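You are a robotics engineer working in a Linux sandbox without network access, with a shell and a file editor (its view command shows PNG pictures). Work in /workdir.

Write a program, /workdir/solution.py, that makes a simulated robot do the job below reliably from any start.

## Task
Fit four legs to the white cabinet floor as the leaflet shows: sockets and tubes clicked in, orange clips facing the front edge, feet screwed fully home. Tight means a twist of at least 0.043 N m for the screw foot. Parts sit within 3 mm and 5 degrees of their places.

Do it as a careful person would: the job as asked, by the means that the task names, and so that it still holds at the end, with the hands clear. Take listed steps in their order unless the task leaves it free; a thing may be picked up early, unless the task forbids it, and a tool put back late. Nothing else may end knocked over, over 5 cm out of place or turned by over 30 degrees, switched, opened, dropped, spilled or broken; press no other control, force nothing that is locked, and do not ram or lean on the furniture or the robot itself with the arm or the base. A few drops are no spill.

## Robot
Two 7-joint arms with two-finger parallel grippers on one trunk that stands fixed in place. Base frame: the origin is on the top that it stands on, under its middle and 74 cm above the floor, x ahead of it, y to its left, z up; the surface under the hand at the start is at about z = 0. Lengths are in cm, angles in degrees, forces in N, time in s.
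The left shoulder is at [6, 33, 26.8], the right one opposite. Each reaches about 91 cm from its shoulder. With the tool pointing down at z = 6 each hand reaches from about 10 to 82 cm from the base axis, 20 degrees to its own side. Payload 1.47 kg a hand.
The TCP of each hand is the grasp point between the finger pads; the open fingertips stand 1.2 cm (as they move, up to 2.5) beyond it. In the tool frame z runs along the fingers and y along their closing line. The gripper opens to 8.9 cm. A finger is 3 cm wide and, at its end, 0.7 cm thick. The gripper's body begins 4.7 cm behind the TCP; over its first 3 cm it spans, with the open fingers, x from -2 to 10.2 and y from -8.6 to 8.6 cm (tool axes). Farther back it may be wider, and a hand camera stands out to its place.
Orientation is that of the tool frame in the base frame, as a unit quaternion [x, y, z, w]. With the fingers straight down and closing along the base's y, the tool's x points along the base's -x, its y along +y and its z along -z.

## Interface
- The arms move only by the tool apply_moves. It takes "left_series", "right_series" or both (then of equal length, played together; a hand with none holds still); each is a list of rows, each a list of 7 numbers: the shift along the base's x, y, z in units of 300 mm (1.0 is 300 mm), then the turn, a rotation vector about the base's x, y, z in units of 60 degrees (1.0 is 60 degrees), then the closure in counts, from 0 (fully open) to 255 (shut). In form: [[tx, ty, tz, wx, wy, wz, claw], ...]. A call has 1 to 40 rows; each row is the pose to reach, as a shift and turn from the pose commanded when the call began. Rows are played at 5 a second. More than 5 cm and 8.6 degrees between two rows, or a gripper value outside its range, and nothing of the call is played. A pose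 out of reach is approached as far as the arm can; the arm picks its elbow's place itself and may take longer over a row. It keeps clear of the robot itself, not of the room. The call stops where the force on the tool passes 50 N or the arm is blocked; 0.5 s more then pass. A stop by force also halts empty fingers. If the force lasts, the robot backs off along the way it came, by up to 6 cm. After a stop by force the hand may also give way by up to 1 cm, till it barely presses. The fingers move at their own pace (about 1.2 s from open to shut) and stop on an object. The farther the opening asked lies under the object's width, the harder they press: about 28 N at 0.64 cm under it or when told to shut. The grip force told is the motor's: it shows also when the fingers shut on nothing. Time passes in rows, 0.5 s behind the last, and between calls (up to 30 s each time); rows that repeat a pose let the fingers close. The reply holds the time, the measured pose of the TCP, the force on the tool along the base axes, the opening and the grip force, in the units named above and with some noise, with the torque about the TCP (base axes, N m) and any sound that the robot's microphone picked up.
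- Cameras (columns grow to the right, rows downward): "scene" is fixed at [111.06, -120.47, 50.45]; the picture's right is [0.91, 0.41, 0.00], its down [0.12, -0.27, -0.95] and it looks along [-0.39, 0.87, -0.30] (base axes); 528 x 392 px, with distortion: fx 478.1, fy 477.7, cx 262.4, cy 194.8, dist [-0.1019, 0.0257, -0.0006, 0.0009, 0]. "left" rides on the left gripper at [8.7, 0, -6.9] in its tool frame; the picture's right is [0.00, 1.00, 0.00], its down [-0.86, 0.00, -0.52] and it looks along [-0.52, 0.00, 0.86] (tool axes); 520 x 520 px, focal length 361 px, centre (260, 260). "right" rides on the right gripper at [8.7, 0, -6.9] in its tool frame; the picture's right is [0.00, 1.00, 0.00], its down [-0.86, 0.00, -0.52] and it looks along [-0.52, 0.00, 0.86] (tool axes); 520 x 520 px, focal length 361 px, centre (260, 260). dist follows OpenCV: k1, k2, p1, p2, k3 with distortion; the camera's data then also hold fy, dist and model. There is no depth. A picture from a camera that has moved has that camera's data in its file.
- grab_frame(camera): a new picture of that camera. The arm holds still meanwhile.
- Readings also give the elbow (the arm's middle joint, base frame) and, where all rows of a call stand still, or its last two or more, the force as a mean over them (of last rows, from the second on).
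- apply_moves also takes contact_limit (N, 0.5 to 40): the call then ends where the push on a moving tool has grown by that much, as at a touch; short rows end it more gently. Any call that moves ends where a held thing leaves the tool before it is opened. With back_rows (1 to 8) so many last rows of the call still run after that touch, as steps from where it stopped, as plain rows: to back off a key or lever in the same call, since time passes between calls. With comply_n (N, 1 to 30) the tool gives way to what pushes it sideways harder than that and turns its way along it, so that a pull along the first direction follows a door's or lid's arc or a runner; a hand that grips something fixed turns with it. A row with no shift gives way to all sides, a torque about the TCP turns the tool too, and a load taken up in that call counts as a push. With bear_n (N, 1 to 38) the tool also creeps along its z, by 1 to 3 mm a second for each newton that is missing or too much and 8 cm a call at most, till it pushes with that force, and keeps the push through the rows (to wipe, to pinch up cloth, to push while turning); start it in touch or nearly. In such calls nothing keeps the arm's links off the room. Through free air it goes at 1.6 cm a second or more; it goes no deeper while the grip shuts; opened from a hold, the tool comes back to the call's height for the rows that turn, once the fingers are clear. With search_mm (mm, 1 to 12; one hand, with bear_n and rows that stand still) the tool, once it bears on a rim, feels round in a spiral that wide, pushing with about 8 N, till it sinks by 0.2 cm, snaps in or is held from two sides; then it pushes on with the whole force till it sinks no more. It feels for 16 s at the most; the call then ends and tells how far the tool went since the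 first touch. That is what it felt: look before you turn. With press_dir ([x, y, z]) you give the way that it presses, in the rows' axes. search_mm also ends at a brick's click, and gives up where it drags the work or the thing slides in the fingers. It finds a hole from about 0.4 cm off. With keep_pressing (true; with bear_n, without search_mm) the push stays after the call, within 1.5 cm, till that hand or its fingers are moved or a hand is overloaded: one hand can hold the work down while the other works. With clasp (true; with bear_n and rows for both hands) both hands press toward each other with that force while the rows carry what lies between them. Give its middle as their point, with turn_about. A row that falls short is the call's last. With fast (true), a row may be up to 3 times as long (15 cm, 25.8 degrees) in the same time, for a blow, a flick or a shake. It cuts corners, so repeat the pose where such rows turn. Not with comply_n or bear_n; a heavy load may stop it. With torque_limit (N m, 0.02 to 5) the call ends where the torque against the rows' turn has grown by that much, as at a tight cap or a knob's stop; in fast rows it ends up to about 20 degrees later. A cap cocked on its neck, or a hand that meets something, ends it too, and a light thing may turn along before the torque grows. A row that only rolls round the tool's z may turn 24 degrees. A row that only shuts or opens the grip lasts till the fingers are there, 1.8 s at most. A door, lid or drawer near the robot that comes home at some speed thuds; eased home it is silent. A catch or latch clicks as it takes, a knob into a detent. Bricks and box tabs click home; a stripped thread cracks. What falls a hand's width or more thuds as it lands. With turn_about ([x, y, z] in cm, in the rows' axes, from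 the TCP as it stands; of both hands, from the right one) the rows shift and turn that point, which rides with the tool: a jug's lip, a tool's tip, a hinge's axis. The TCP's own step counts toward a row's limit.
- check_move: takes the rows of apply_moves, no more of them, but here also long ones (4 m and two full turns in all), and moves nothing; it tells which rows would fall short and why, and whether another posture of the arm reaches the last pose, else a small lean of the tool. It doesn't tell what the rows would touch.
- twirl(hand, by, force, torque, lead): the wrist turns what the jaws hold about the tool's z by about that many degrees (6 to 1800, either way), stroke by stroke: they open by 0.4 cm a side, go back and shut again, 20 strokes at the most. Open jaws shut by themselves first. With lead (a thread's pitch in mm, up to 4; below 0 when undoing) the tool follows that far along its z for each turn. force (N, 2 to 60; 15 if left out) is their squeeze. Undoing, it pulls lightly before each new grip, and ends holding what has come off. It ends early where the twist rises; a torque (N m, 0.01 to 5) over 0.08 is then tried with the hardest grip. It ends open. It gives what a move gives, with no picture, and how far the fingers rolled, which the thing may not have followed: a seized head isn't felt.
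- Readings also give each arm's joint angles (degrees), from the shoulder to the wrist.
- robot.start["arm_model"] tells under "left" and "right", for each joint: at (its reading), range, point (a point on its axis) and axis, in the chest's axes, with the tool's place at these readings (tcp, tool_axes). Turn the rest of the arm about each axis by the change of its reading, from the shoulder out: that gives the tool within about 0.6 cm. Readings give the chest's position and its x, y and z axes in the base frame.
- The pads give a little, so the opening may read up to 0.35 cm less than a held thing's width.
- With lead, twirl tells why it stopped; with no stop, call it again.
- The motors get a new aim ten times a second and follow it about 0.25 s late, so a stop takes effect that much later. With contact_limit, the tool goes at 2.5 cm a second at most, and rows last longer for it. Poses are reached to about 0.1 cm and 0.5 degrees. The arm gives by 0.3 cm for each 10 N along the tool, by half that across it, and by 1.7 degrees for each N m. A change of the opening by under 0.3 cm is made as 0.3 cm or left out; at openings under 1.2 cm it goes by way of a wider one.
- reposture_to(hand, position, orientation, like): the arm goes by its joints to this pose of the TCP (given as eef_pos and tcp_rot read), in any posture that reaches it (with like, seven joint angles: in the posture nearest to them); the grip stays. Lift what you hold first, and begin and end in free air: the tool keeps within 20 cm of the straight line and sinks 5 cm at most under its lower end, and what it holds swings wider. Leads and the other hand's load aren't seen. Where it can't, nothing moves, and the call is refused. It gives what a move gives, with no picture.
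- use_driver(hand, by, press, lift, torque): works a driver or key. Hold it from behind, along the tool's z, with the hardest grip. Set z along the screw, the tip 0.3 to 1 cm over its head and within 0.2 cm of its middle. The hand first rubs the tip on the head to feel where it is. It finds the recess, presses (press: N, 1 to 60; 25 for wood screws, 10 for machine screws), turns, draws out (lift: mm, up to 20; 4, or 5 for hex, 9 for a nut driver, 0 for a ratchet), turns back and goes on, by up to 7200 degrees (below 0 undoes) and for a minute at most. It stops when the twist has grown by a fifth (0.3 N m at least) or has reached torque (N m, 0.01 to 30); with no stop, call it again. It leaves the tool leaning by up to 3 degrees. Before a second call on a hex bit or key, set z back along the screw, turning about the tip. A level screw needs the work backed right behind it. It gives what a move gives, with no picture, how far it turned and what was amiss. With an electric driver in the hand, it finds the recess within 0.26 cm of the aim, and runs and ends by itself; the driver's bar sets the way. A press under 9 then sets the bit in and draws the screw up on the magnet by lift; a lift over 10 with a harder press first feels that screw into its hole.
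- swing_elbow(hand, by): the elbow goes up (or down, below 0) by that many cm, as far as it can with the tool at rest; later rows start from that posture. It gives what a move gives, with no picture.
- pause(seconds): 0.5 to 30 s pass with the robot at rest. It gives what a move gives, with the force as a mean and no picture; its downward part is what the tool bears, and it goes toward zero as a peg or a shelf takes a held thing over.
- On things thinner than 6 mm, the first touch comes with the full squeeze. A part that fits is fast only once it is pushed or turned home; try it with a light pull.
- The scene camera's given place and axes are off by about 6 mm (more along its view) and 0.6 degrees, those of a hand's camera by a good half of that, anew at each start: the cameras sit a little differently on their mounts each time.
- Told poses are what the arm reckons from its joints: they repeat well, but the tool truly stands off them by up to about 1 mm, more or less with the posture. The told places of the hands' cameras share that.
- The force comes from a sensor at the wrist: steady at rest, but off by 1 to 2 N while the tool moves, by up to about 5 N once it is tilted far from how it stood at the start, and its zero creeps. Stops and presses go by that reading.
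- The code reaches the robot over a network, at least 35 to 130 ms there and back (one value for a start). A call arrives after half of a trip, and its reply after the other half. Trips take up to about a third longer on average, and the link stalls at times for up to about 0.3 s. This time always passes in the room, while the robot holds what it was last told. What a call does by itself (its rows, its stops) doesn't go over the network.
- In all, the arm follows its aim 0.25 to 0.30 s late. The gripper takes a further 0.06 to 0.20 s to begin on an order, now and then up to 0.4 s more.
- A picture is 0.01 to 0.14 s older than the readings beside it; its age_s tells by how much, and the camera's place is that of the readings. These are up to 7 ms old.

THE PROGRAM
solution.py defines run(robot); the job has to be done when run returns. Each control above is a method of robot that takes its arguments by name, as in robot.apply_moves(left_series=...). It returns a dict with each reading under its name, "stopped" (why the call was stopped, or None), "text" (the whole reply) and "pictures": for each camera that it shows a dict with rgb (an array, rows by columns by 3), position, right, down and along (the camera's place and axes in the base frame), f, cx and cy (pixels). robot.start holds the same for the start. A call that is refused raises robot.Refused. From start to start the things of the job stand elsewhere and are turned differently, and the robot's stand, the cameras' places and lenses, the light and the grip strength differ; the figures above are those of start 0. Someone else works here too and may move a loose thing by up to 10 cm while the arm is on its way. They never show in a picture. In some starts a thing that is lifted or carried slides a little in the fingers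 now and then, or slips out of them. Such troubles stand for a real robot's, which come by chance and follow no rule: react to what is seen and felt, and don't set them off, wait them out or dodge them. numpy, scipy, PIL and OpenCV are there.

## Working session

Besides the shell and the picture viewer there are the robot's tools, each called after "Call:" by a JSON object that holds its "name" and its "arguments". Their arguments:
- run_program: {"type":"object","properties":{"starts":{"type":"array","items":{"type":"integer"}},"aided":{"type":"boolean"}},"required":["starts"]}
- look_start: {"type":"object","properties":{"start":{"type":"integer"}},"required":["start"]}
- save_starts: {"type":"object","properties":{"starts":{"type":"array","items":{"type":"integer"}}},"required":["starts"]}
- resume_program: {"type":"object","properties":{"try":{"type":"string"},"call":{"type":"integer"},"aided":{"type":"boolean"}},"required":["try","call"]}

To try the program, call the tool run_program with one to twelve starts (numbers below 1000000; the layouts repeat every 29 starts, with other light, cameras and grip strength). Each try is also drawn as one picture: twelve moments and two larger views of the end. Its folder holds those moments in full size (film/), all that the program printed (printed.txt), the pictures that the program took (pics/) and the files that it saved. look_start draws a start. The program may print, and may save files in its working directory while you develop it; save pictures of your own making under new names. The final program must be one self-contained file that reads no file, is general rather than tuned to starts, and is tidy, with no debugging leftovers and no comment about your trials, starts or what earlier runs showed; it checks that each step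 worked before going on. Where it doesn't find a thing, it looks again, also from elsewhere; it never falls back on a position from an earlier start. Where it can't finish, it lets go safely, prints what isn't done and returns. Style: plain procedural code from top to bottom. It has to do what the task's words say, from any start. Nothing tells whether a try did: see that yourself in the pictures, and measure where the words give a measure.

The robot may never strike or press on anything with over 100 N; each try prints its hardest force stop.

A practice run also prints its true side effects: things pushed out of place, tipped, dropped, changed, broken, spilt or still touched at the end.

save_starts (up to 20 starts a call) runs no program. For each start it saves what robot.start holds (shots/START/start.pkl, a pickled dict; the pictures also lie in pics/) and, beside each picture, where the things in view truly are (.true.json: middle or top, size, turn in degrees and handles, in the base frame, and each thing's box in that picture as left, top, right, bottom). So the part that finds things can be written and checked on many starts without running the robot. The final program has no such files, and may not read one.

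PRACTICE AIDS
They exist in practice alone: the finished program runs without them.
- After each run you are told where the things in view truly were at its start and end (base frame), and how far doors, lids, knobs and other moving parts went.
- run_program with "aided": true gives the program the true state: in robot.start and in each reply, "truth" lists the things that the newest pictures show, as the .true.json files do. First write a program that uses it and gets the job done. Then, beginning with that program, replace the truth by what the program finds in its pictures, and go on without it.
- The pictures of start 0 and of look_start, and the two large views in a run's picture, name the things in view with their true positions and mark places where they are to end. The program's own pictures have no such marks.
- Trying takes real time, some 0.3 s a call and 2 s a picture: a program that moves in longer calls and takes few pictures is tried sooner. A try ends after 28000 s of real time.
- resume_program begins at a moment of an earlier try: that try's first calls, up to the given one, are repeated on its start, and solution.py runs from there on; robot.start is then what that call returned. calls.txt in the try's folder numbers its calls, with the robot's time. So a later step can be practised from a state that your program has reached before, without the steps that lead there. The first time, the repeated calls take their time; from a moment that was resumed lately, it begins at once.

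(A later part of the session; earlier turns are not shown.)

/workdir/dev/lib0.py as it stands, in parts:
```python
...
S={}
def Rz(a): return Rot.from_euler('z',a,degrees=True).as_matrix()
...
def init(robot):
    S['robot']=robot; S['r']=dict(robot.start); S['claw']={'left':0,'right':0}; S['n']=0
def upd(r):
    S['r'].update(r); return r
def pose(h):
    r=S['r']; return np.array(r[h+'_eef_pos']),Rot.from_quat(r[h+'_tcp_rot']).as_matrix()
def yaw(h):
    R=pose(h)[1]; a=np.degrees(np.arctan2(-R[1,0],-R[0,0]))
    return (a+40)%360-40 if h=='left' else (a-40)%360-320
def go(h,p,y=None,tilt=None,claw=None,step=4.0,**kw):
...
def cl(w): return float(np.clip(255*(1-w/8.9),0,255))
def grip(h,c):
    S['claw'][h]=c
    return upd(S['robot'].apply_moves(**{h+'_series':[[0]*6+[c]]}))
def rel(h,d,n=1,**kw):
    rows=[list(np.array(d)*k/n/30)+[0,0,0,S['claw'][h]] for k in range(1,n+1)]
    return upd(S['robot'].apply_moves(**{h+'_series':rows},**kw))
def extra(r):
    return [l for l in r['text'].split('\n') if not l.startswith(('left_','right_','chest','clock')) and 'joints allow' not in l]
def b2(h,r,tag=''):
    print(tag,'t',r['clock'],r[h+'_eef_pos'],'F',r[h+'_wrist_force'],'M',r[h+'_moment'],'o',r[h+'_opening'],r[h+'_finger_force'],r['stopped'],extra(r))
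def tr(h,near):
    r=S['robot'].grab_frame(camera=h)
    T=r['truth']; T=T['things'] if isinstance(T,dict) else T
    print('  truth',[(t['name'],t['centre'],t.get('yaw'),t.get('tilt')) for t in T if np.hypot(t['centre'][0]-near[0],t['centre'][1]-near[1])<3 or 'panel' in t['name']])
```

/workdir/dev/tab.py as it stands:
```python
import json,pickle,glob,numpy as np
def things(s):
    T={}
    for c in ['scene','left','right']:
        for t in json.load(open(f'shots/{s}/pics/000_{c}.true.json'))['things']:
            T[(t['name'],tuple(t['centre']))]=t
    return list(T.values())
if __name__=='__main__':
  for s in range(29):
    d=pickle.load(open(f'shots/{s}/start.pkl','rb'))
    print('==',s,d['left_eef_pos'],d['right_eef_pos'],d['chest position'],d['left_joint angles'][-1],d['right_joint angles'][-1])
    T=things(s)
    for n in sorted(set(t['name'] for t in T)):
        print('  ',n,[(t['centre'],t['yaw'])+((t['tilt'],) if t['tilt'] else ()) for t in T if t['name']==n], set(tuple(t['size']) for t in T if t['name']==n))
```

```bash
cd /workdir; cat $(ls -d runs/* | tail -1)/printed.txt | cut -c1-420 | head -32
```

```text
 t 85.6 [65.56, -21.09, 10.01] F [0.1, 0.2, -0.3] M [-0.02, 0.01, -0.01] o 5.18 0.1 None []
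 t 87.2 [65.55, -21.1, 9.98] F [-0.4, 0.3, -0.1] M [-0.05, -0.07, 0.0] o 3.07 27.6 None []
bear8 t 89.4 [65.69, -21.1, 9.98] F [-1.1, -0.1, 8.6] M [-0.05, -0.02, -0.01] o 3.07 27.6 None []
bear12 t 91.6 [65.68, -21.09, 9.97] F [-0.4, -0.4, 11.0] M [-0.1, 0.0, 0.0] o 3.07 27.5 None []
bear15 t 93.8 [65.69, -21.07, 9.95] F [-0.4, 0.0, 14.5] M [-0.05, -0.02, 0.0] o 3.07 28.3 None []
bear18 t 96.0 [65.6, -21.13, 9.86] F [0.0, -0.3, 18.2] M [0.06, -0.04, -0.02] o 3.07 28.0 None ['heard: snap']
  truth [('cabinet floor panel', [56.1, -7.7, 0.9], 95.0, 0), ('leg socket', [65.6, -21.0, 2.8], 89.0, 0), ('leg tube', [65.6, -21.0, 6.6], 74.0, 0)]
 t 97.1 [65.6, -21.13, 9.86] F [0.2, -0.3, 18.2] M [0.06, -0.02, -0.02] o 3.07 28.0 None []
up t 97.9 [65.6, -21.13, 9.86] F [0.1, -0.7, 15.5] M [0.08, -0.09, -0.02] o 3.07 27.9 None []
up t 98.7 [65.58, -21.13, 9.86] F [3.1, 0.2, 13.2] M [0.07, -0.16, -0.02] o 3.07 27.8 None []
up t 99.5 [65.59, -21.13, 9.86] F [2.2, -0.4, 12.4] M [0.1, -0.19, -0.02] o 3.07 27.9 None []
up t 100.3 [65.59, -21.14, 9.86] F [2.5, 0.1, 10.7] M [-0.02, -0.24, -0.01] o 3.07 28.2 None []
up t 101.1 [65.58, -21.15, 9.86] F [4.2, 0.1, 9.0] M [0.0, -0.22, -0.01] o 3.07 28.0 None []
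up t 101.9 [65.57, -21.15, 9.86] F [6.0, 0.0, 5.9] M [0.08, -0.31, -0.01] o 3.07 27.8 None []
up t 102.7 [65.5, -21.15, 9.86] F [6.1, 0.8, 4.5] M [-0.04, -0.27, -0.04] o 3.07 28.1 None []
up t 103.5 [65.37, -21.21, 9.86] F [4.5, 0.6, 3.7] M [-0.07, -0.35, -0.09] o 3.07 28.2 None []
  truth [('cabinet floor panel', [55.9, -7.8, 0.9], 94.0, 0), ('leg socket', [65.5, -21.1, 2.8], 88.0, 0), ('leg tube', [65.4, -21.1, 6.6], 74.0, 0)]
 t 105.4 [65.38, -21.21, 9.86] F [-0.6, 0.2, -0.6] M [-0.03, -0.09, -0.02] o 6.21 0.1 None []
  truth [('cabinet floor panel', [55.9, -7.8, 0.9], 94.0, 0), ('leg socket', [65.5, -21.1, 2.8], 88.0, 0), ('leg tube', [65.5, -21.1, 6.6], 74.0, 0)]
 t 111.2 [48.22, -35.56, 5.86] F [0.3, 0.2, -0.3] M [-0.03, 0.05, 0.0] o 7.01 0.0 None []
grip t 113.1 [48.22, -35.57, 5.87] F [0.0, 0.1, 0.3] M [-0.02, 0.0, -0.01] o 5.12 27.5 None []
lift t 114.5 [48.16, -35.5, 17.97] F [0.2, 0.0, -0.1] M [-0.01, 0.02, -0.01] o 5.12 27.2 None []
  truth [('cabinet floor panel', [55.9, -7.8, 0.9], 94.0, 0), ('screw foot', [48.2, -35.5, 15.0], 90.0, 0)]
 t 117.8 [65.59, -21.0, 17.47] F [-0.2, 0.2, -0.4] M [-0.04, -0.04, 0.0] o 5.12 27.8 None []
  truth [('cabinet floor panel', [55.9, -7.8, 0.9], 94.0, 0), ('leg socket', [65.5, -21.1, 2.8], 88.0, 0), ('leg tube', [65.5, -21.1, 6.6], 74.0, 0), ('screw foot', [65.5, -20.9, 14.5], 20.0, 0)]
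STOP stopped in row 7 (right hand): the force on the tool changed by as much as was asked; the commanded pose now lies on the row's line, as far along as the tool got
 t 119.8 [65.61, -21.07, 15.96] F [-0.6, 0.0, -0.8] M [-0.05, -0.01, -0.01] o 5.12 27.6 stopped in row 7 (right hand): the force on the tool changed by as much as was asked; the commanded pose now lies on the row's line, as far along as the tool got ["stopped in row 7 (right hand): the force on the tool changed by as much as was asked; the commanded pose now lies on the row's line, as far along as the tool got"]
  truth [('cabinet floor panel', [55.9, -7.8, 0.9], 94.0, 0), ('leg socket', [65.5, -21.1, 2.8], 88.0, 0), ('leg tube', [65.5, -21.1, 6.6], 74.0, 0), ('screw foot', [65.6, -21.0, 13.0], 20.0, 0)]
twirl t 143.5 [65.6, -21.07, 15.91] F [-0.4, 0.5, 1.2] M [-0.01, -0.05, 0.01] o 0.0 22.8 the grip shut on nothing ['fingers rolled: 190.0', 'strokes: 2', 'stopped: the grip shut on nothing']
-170.01609328675502
  truth [('cabinet floor panel', [55.9, -7.8, 0.9], 94.0, 0), ('leg socket', [65.5, -21.1, 2.8], 88.0, 1), ('leg tube', [65.5, -21.0, 6.6], 74.0, 1), ('screw foot', [65.5, -21.0, 11.0], -168.0, 0)]
twirl t 145.7 [65.6, -21.07, 15.91] F [-0.3, 0.3, 1.1] M [-0.02, -0.05, 0.01] o 0.0 22.9 the jaws are shut, and hold nothing ['fingers rolled: 0.0', 'strokes: 0', 'stopped: the jaws are shut, and hold nothing']
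```

```bash
cd /workdir; tail -3 runs/007_start0/calls.txt; cat > dev/ex5.py <<'E'
def run(robot):
    init(robot); h='right'
    upd(robot.pause(seconds=.5)); grip(h,cl(6.5))
    H=[65.52,-21.05]
    b2(h,go(h,H+[14.0],-160)); b2(h,grip(h,255)); tr(h,H)
    for i in range(7):
        r=upd(robot.twirl(hand=h,by=360,lead=3,torque=0.07)); b2(h,r,'twirl'); print(yaw(h)); tr(h,H)
E
cat dev/lib0.py dev/ex5.py > solution.py
```

```text
112 152.3 s grab_frame
113 154.4 s twirl
114 154.4 s grab_frame
```

Call:
{"name": "resume_program", "arguments": {"try": "runs/007_start0", "call": 104, "aided": true}}

```text
start 0: the program ran to its end; ended at 288 s after 19 calls; force stops 0; side effects: none; picture: runs/008_start0/film.png
truly, at the start (base frame, cm): cabinet floor panel middle [56.2, -8.2, 0.9], turned 94.0 degrees; toe kick clip middle [71.2, -39.3, 2.9], turned 180.0 degrees; toe kick clip middle [68.3, 23.8, 2.9], turned 4.0 degrees; leg socket middle [63.3, -44.4, 3.2], turned 90.0 degrees; leg tube middle [55.8, -44.3, 4.7], turned 90.0 degrees; screw foot middle [48.1, -44.3, 2.9], turned 90.0 degrees; leg socket middle [60.7, 19.5, 3.2], turned 94.0 degrees; leg tube middle [53.3, 19.0, 4.7], turned 94.0 degrees; screw foot middle [45.6, 18.4, 2.9], turned 94.0 degrees; leg socket middle [63.4, -35.6, 3.2], turned 90.0 degrees; leg tube middle [55.9, -35.5, 4.7], turned 90.0 degrees; screw foot middle [48.2, -35.5, 2.9], turned 90.0 degrees; leg socket middle [60.1, 28.3, 3.2], turned 94.0 degrees; leg tube middle [52.6, 27.8, 4.7], turned 94.0 degrees; screw foot middle [40.0, 26.3, 2.5], turned -121.0 degrees; right leg board middle [56.4, 23.6, 1.1], turned 94.0 degrees
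truly, at the end (base frame, cm): cabinet floor panel middle [55.9, -7.8, 0.9], turned 94.0 degrees; toe kick clip middle [71.2, -39.3, 2.9], turned 180.0 degrees; toe kick clip middle [68.3, 23.8, 2.9], turned 4.0 degrees; leg socket middle [63.3, -44.4, 3.2], turned 90.0 degrees; leg tube middle [55.8, -44.3, 4.7], turned 90.0 degrees; screw foot middle [48.1, -44.3, 2.9], turned 90.0 degrees; leg socket middle [60.7, 19.5, 3.2], turned 94.0 degrees; leg tube middle [53.3, 19.0, 4.7], turned 94.0 degrees; screw foot middle [45.6, 18.4, 2.9], turned 94.0 degrees; leg socket middle [65.5, -21.1, 2.8], turned 66.0 degrees; leg tube middle [65.4, -21.1, 6.6], turned 51.0 degrees; screw foot middle [65.4, -21.0, 9.8], turned 172.0 degrees; leg socket middle [60.1, 28.3, 3.2], turned 94.0 degrees; leg tube middle [52.6, 27.8, 4.7], turned 94.0 degrees; screw foot middle [40.0, 26.3, 2.5], turned -121.0 degrees; left leg board middle [59.4, -40.0, 1.1], turned 90.0 degrees
4667813
  truth [('cabinet floor panel', [55.9, -7.8, 0.9], 94.0, 0), ('leg socket', [65.4, -21.1, 2.8], 88.0, 1), ('leg tube', [65.4, -21.0, 6.6], 73.0, 1), ('screw foot', [65.4, -21.0, 10.2], -168.0, 1)]
twirl t 237.7 [65.35, -21.14, 13.02] F [0.3, 0.1, -0.1] M [-0.03, 0.04, 0.0] o 7.52 0.0 the twist at the wrist rose to the torque asked for ['fingers rolled: 311.0', 'strokes: 4', 'stopped: the twist at the wrist rose to the torque asked for']
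-281.76785906008854
  truth [('cabinet floor panel', [55.9, -7.8, 0.9], 94.0, 0), ('leg socket', [65.5, -21.1, 2.8], 85.0, 1), ('leg tube', [65.4, -21.0, 6.6], 70.0, 1), ('screw foot', [65.4, -21.0, 9.8], -169.0, 1)]
twirl t 250.1 [65.36, -21.14, 13.03] F [0.5, -0.1, -0.4] M [0.01, 0.07, 0.0] o 6.4 0.0 the twist at the wrist rose to the torque asked for ['fingers rolled: 1.0', 'strokes: 2', 'stopped: the twist at the wrist rose to the torque asked for']
-285.11325184109194
  truth [('cabinet floor panel', [55.9, -7.8, 0.9], 94.0, 0), ('leg socket', [65.5, -21.1, 2.8], 80.0, 1), ('leg tube', [65.4, -21.0, 6.6], 65.0, 1), ('screw foot', [65.4, -21.0, 9.8], -174.0, 1)]
twirl t 262.5 [65.36, -21.15, 13.05] F [0.0, 0.2, -0.2] M [-0.05, 0.0, -0.01] o 6.4 0.0 the twist at the wrist rose to the torque asked for ['fingers rolled: 1.0', 'strokes: 2', 'stopped: the twist at the wrist rose to the torque asked for']
-288.3913015923971
  truth [('cabinet floor panel', [55.9, -7.8, 0.9], 94.0, 0), ('leg socket', [65.5, -21.1, 2.8], 76.0, 1), ('leg tube', [65.4, -21.0, 6.6], 61.0, 1), ('screw foot', [65.4, -21.0, 9.8], -178.0, 1)]
twirl t 274.9 [65.36, -21.14, 13.05] F [0.0, 0.2, 0.3] M [-0.05, 0.0, -0.01] o 6.4 0.0 the twist at the wrist rose to the torque asked for ['fingers rolled: 1.0', 'strokes: 2', 'stopped: the twist at the wrist rose to the torque asked for']
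-291.7611853441895
  truth [('cabinet floor panel', [55.9, -7.8, 0.9], 94.0, 0), ('leg socket', [65.5, -21.1, 2.8], 71.0, 1), ('leg tube', [65.4, -21.0, 6.6], 56.0, 1), ('screw foot', [65.4, -21.0, 9.8], 177.0, 1)]
twirl t 287.7 [65.36, -21.17, 13.07] F [-0.3, 0.2, 0.2] M [-0.04, -0.04, -0.01] o 7.62 0.1 the twist at the wrist rose to the torque asked for ['fingers rolled: 1.0', 'strokes: 2', 'stopped: the twist at the wrist rose to the torque asked for']
-296.14501056612824
  truth [('cabinet floor panel', [55.9, -7.8, 0.9], 94.0, 0), ('leg socket', [65.5, -21.1, 2.8], 66.0, 0), ('leg tube', [65.4, -21.1, 6.6], 51.0, 0), ('screw foot', [65.4, -21.0, 9.8], 172.0, 0)]
```

```bash
cd /workdir; cat $(ls -d runs/* | tail -1)/printed.txt | cut -c1-420 | head -12
```

```text
 t 147.3 [65.52, -21.09, 14.02] F [0.2, 0.2, -0.4] M [-0.04, 0.02, 0.0] o 6.53 0.1 None []
 t 149.2 [65.52, -21.07, 14.05] F [0.1, 0.4, 0.2] M [-0.06, 0.01, -0.01] o 5.09 27.1 None []
  truth [('cabinet floor panel', [55.9, -7.8, 0.9], 94.0, 0), ('leg socket', [65.5, -21.1, 2.8], 88.0, 0), ('leg tube', [65.5, -21.0, 6.6], 74.0, 0), ('screw foot', [65.5, -21.0, 11.0], -168.0, 0)]
twirl t 169.1 [65.39, -21.18, 13.69] F [0.1, 0.2, -0.6] M [-0.03, 0.02, 0.0] o 7.42 0.1 None ['fingers rolled: 360.0', 'strokes: 3']
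20.148799619891918
  truth [('cabinet floor panel', [55.9, -7.8, 0.9], 94.0, 0), ('leg socket', [65.5, -21.1, 2.8], 88.0, 0), ('leg tube', [65.4, -21.1, 6.6], 73.0, 0), ('screw foot', [65.4, -21.1, 10.6], -168.0, 0)]
twirl t 199.4 [65.31, -21.11, 13.37] F [0.6, -0.2, 0.0] M [0.02, 0.09, 0.0] o 7.42 0.0 None ['fingers rolled: 360.0', 'strokes: 3']
19.924189134667813
  truth [('cabinet floor panel', [55.9, -7.8, 0.9], 94.0, 0), ('leg socket', [65.4, -21.1, 2.8], 88.0, 1), ('leg tube', [65.4, -21.0, 6.6], 73.0, 1), ('screw foot', [65.4, -21.0, 10.2], -168.0, 1)]
twirl t 237.7 [65.35, -21.14, 13.02] F [0.3, 0.1, -0.1] M [-0.03, 0.04, 0.0] o 7.52 0.0 the twist at the wrist rose to the torque asked for ['fingers rolled: 311.0', 'strokes: 4', 'stopped: the twist at the wrist rose to the torque asked for']
-281.76785906008854
  truth [('cabinet floor panel', [55.9, -7.8, 0.9], 94.0, 0), ('leg socket', [65.5, -21.1, 2.8], 85.0, 1), ('leg tube', [65.4, -21.0, 6.6], 70.0, 1), ('screw foot', [65.4, -21.0, 9.8], -169.0, 1)]
```

```bash
cd /workdir; cat > /tmp/a.py <<'E'
import sys; sys.path.insert(0,'dev')
from tab import *
import itertools
SH={'l':np.array([6,33]),'r':np.array([6,-33])}
for s in range(29):
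    T=things(s); P=[t for t in T if 'panel' in t['name']][0]
    a=np.radians(P['yaw']); R=np.array([[np.cos(a),-np.sin(a)],[np.sin(a),np.cos(a)]])
    H=[np.array(P['centre'][:2])+R@[x,y] for x,y in [(-14,-8.5),(14,-8.5),(-14,8.5),(14,8.5)]]
    D=np.array([[np.linalg.norm(h-SH[k]) for k in 'lr'] for h in H])
    best=min((max(D[i,c[i]] for i in range(4)),c) for c in itertools.product((0,1),repeat=4) if sum(c)==2 and c[0]!=c[1])
    best2=min((max(D[i,c[i]] for i in range(4)),c) for c in itertools.product((0,1),repeat=4) if sum(c)==2)
    far=max(min(np.linalg.norm(np.array(t['centre'][:2])-SH[k]) for k in 'lr') for t in T if any(k in t['name'] for k in['clip','foot','socket','tube']))
    print(s,P['yaw'],np.round(best[0],1),best[1],np.round(best2[0],1),best2[1],'min',D.min(1).max().round(1),'parts',round(far,1))
E
python3 /tmp/a.py
```

```text
0 94.0 63.6 (1, 0, 1, 0) 63.6 (1, 0, 1, 0) min 63.6 parts 65.5
1 92.0 58.3 (1, 0, 1, 0) 58.3 (1, 0, 1, 0) min 58.3 parts 61.2
2 88.0 70.0 (1, 0, 1, 0) 70.0 (1, 0, 1, 0) min 63.7 parts 63.4
3 95.0 58.4 (1, 0, 1, 0) 58.4 (1, 0, 1, 0) min 58.4 parts 63.3
4 98.0 59.2 (1, 0, 1, 0) 59.2 (1, 0, 1, 0) min 59.2 parts 62.3
5 94.0 64.8 (1, 0, 1, 0) 64.8 (1, 0, 1, 0) min 64.8 parts 63.8
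6 89.0 57.7 (1, 0, 1, 0) 57.7 (1, 0, 1, 0) min 57.7 parts 57.0
7 -2.0 71.2 (0, 1, 0, 1) 71.2 (0, 1, 0, 1) min 71.2 parts 63.6
8 91.0 64.1 (1, 0, 1, 0) 64.1 (1, 0, 1, 0) min 64.1 parts 65.2
9 -7.0 69.0 (0, 1, 0, 1) 69.0 (0, 1, 0, 1) min 69.0 parts 63.8
10 88.0 62.1 (1, 0, 1, 0) 62.1 (1, 0, 1, 0) min 62.1 parts 64.8
11 88.0 60.5 (1, 0, 1, 0) 60.5 (1, 0, 1, 0) min 60.5 parts 63.8
12 92.0 62.1 (1, 0, 1, 0) 62.1 (1, 0, 1, 0) min 62.1 parts 66.2
13 86.0 63.2 (1, 0, 1, 0) 63.2 (1, 0, 1, 0) min 63.2 parts 65.0
14 -176.0 68.5 (0, 1, 1, 0) 68.5 (0, 0, 1, 1) min 68.5 parts 60.4
15 -88.0 60.8 (0, 1, 0, 1) 60.8 (0, 1, 0, 1) min 60.8 parts 61.6
16 96.0 65.1 (1, 0, 1, 0) 65.1 (1, 0, 1, 0) min 65.1 parts 63.9
17 85.0 66.2 (1, 0, 1, 0) 66.2 (1, 0, 1, 0) min 66.2 parts 64.5
18 89.0 61.3 (1, 0, 1, 0) 61.3 (1, 0, 1, 0) min 61.3 parts 63.6
19 96.0 59.6 (1, 0, 1, 0) 59.6 (1, 0, 1, 0) min 59.6 parts 63.0
20 90.0 61.7 (1, 0, 1, 0) 61.7 (1, 0, 1, 0) min 61.7 parts 62.5
21 88.0 60.9 (1, 0, 1, 0) 60.9 (1, 0, 1, 0) min 60.9 parts 58.7
22 102.0 63.4 (1, 0, 1, 0) 63.4 (1, 0, 1, 0) min 63.4 parts 63.1
23 -84.0 62.6 (0, 1, 0, 1) 62.6 (0, 1, 0, 1) min 62.6 parts 62.5
24 84.0 64.3 (1, 0, 1, 0) 64.3 (1, 0, 1, 0) min 64.3 parts 60.7
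25 91.0 65.5 (1, 0, 1, 0) 65.5 (1, 0, 1, 0) min 65.5 parts 63.5
26 91.0 61.8 (1, 0, 1, 0) 61.8 (1, 0, 1, 0) min 61.8 parts 61.3
27 89.0 60.0 (1, 0, 1, 0) 60.0 (1, 0, 1, 0) min 60.0 parts 63.8
28 82.0 64.1 (1, 0, 1, 0) 64.1 (1, 0, 1, 0) min 64.1 parts 64.2
```

```bash
cd /workdir; cat > dev/ex6.py <<'E'
import itertools
SH={'left':np.array([6,33.]),'right':np.array([6,-33.])}
PARK={'left':[40,42,28],'right':[40,-44,28]}
LOG=[]
def mid(h,p):
    d=np.array(p[:2])-SH[h]; return np.degrees(np.arctan2(d[1],d[0]))+(180 if h=='left' else -180)
def near(a,b,per): return b+(a-b+per/2)%per-per/2
def see(h,tag):
    r=S['robot'].grab_frame(camera=h); T=r['truth']; T=T['things'] if isinstance(T,dict) else T
    LOG.append(dict(tag=tag,h=h,pic=r['pictures'][h],truth=T,r={k:v for k,v in S['r'].items() if k.startswith(h)}))
    for t in T:
        if 'panel' in t['name']: S['P']=t
    return T
def closest(T,k,p):
    c=[t for t in T if k in t['name']]
    return min(c,key=lambda t:np.linalg.norm(np.array(t['centre'][:len(p)])-p)) if c else None
HO=[(-14,-8.5),(14,-8.5),(-14,8.5),(14,8.5)]
def hole(i):
    P=S['P']; return np.array(P['centre'][:2])+Rz(P['yaw'])[:2,:2]@HO[i]
K={'socket':dict(gz=2.2,op=6.2,home=2.8,enter=1.2),'tube':dict(gz=3.3,op=5.4,home=6.6,enter=2.7),'clip':dict(gz=2.1,op=6.0,home=5.7,enter=5.9),'foot':dict(gz=2.9,op=7.2,home=11.0,enter=2.4)}
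def ax(t):
    c=np.array(t['centre'][:2])
    return c-0.75*Rz(t['yaw']-90)[:2,0] if 'clip' in t['name'] else c
def st(t): return (t['centre'],t.get('yaw'),t.get('tilt')) if t else None
def fit(h,k,i,t0):
    p=ax(t0); y=near(t0['yaw']+90,mid(h,p),180) if k!='clip' else near(t0['yaw']+90,mid(h,p),360)
    if k=='foot': y=mid(h,p)
    go(h,list(pose(h)[0][:2])+[21]); go(h,list(p)+[21],y,claw=cl(K[k]['op'])); go(h,list(p)+[t0['centre'][2]+K[k]['gz']+8],y)
    t=closest(see(h,'pick '+k),k,p)
    if np.linalg.norm(ax(t)-p)>.5:
        print('!! MOVED',k,st(t0),st(t)); p=ax(t); go(h,list(p)+[t0['centre'][2]+K[k]['gz']+8],y); t=closest(see(h,'pick '+k),k,p); p=ax(t)
    go(h,list(p)+[t['centre'][2]+K[k]['gz']],y); r=grip(h,255); g=(r[h+'_opening'],r[h+'_finger_force'])
    r=go(h,list(p)+[21],y)
    if r['stopped']: print('!! lift',r['stopped']); return False
    H=hole(i); y2=mid(h,H) if k!='clip' else near(y+S['P']['yaw']-t['yaw'],mid(h,H),360)
    r=go(h,list(H)+[21],y2)
    if r['stopped']: print('!! carry',r['stopped'],extra(r)); T=see(h,'lost '+k); return False
    z=K[k]['home']+K[k]['gz']+K[k]['enter']
    r=go(h,list(H)+[min(21,z+5)],y2)
    if r['stopped']: print('!! down',r['stopped'],extra(r)); T=see(h,'lost '+k); return False
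    T=see(h,'place '+k); P,R=pose(h); t=closest(T,k,P)
    off=R.T@(np.r_[ax(t),t['centre'][2]]-P)
    print(k,i,h,'grip',g,'inhand',np.round(off,2),t['tilt'],'panel',st(S['P']), '!! SLID' if abs(off[2]-K[k]['gz'])>.25 or abs(off[0])>.25 or t['tilt']>1 else '')
    H=hole(i)
    if k!='socket':
        u=closest(T,'socket',np.r_[H,2.8])
        if u and np.linalg.norm(u['centre'][:2]-H)<1: H=np.array(u['centre'][:2])
    q=H-(ax(t)-P[:2]); z=K[k]['home']+off[2]
    go(h,list(q)+[z+K[k]['enter']+.4],y2); go(h,list(q)+[z+K[k]['enter']+.3],y2)
    r=rel(h,[0,0,0],15,bear_n=5,comply_n=1); print('   5N left %.2f'%(pose(h)[0][2]-z),r[h+'_wrist_force'],extra(r))
    if pose(h)[0][2]-z>K[k]['enter']-.3:
        r=rel(h,[0,0,0],15,bear_n=8,search_mm=4); print('   search left %.2f'%(pose(h)[0][2]-z),extra(r))
        r=rel(h,[0,0,0],15,bear_n=5,comply_n=1); print('   5N left %.2f'%(pose(h)[0][2]-z),extra(r))
    if k in('socket','tube'):
        for F in (12,15,18,21,24):
            r=rel(h,[0,0,0],8,bear_n=F,comply_n=1); print('   %dN left %.2f'%(F,pose(h)[0][2]-z),r[h+'_wrist_force'],extra(r))
            if 'heard' in r['text']: break
    if k=='foot':
        grip(h,cl(6.5)); go(h,list(pose(h)[0][:2])+[13.7],y2)
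        r=upd(S['robot'].twirl(hand=h,by=1400,lead=4,torque=0.06)); print('   twirl',r['clock'],pose(h)[0],extra(r))
        S['claw'][h]=cl(7.2); rel(h,[0,0,7],3)
        go(h,list(pose(h)[0][:2])+[21],yaw2(h))
    else:
        grip(h,cl(K[k]['op'])); go(h,list(pose(h)[0][:2])+[min(21,z+10)],y2)
    T=see(h,'done '+k); print('   ->',st(closest(T,k,np.r_[H,K[k]['home']])),st(closest(T,'clip',np.r_[H,5.7])) if k=='foot' and i<2 else '')
    return True
def yaw(h):
    p,R=pose(h); a=np.degrees(np.arctan2(-R[1,0],-R[0,0])); q=S['r'][h+'_joint angles'][6]
    return near(a,mid(h,p)+(q if h=='left' else -q),360)
yaw2=yaw
def run(robot):
    init(robot); parts=[]
    try:
      for h in SH: go(h,list(pose(h)[0][:2])+[28]); go(h,PARK[h],mid(h,PARK[h]))
      def survey(h):
        p=[58,26 if h=='left' else -42,26]; go(h,p,mid(h,p)); T=see(h,'survey'); return T
      for h in SH:
        p=[56,-2 if h=='left' else -14,26]; go(h,p,mid(h,p)); see(h,'survey'); go(h,PARK[h],mid(h,PARK[h]))
      D=np.array([[np.linalg.norm(hole(i)-SH[h]) for h in SH] for i in range(4)])
      c=min((max(D[i,c[i]] for i in range(4)),c) for c in itertools.product((0,1),repeat=4) if sum(c)==2 and c[0]!=c[1])[1]
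      for k in K:
        for n,h in enumerate(SH):
          for i in range(4):
            if c[i]!=n or (k=='clip' and i>1): continue
            go(h,list(pose(h)[0][:2])+[21]); T=survey(h)
            C=[t for t in T if k in t['name'] and min(np.linalg.norm(ax(t)-hole(j)) for j in range(4))>2 and t['centre'][2]<5]
            print('loose',k,[st(t) for t in C])
            C=[t for t in C if t.get('tilt',90)<5]
            if not C: print('!! none',k); continue
            if not fit(h,k,i,min(C,key=lambda t:np.linalg.norm(ax(t)-SH[h]))):
                grip(h,0); go(h,list(pose(h)[0][:2])+[24]); T=see(h,'after loss'); print([(t['name'],st(t)) for t in T if k in t['name']])
          go(h,list(pose(h)[0][:2])+[24]); go(h,PARK[h],mid(h,PARK[h]))
    finally:
      for e in LOG: e['pic']={a:b for a,b in e['pic'].items()}
      pickle.dump(LOG,open('log.pkl','wb'))
E
cat dev/lib0.py dev/ex6.py > solution.py; df -h /workdir | tail -1
```

```text
/dev/vda        252G  1.5G   80G   2% /
```

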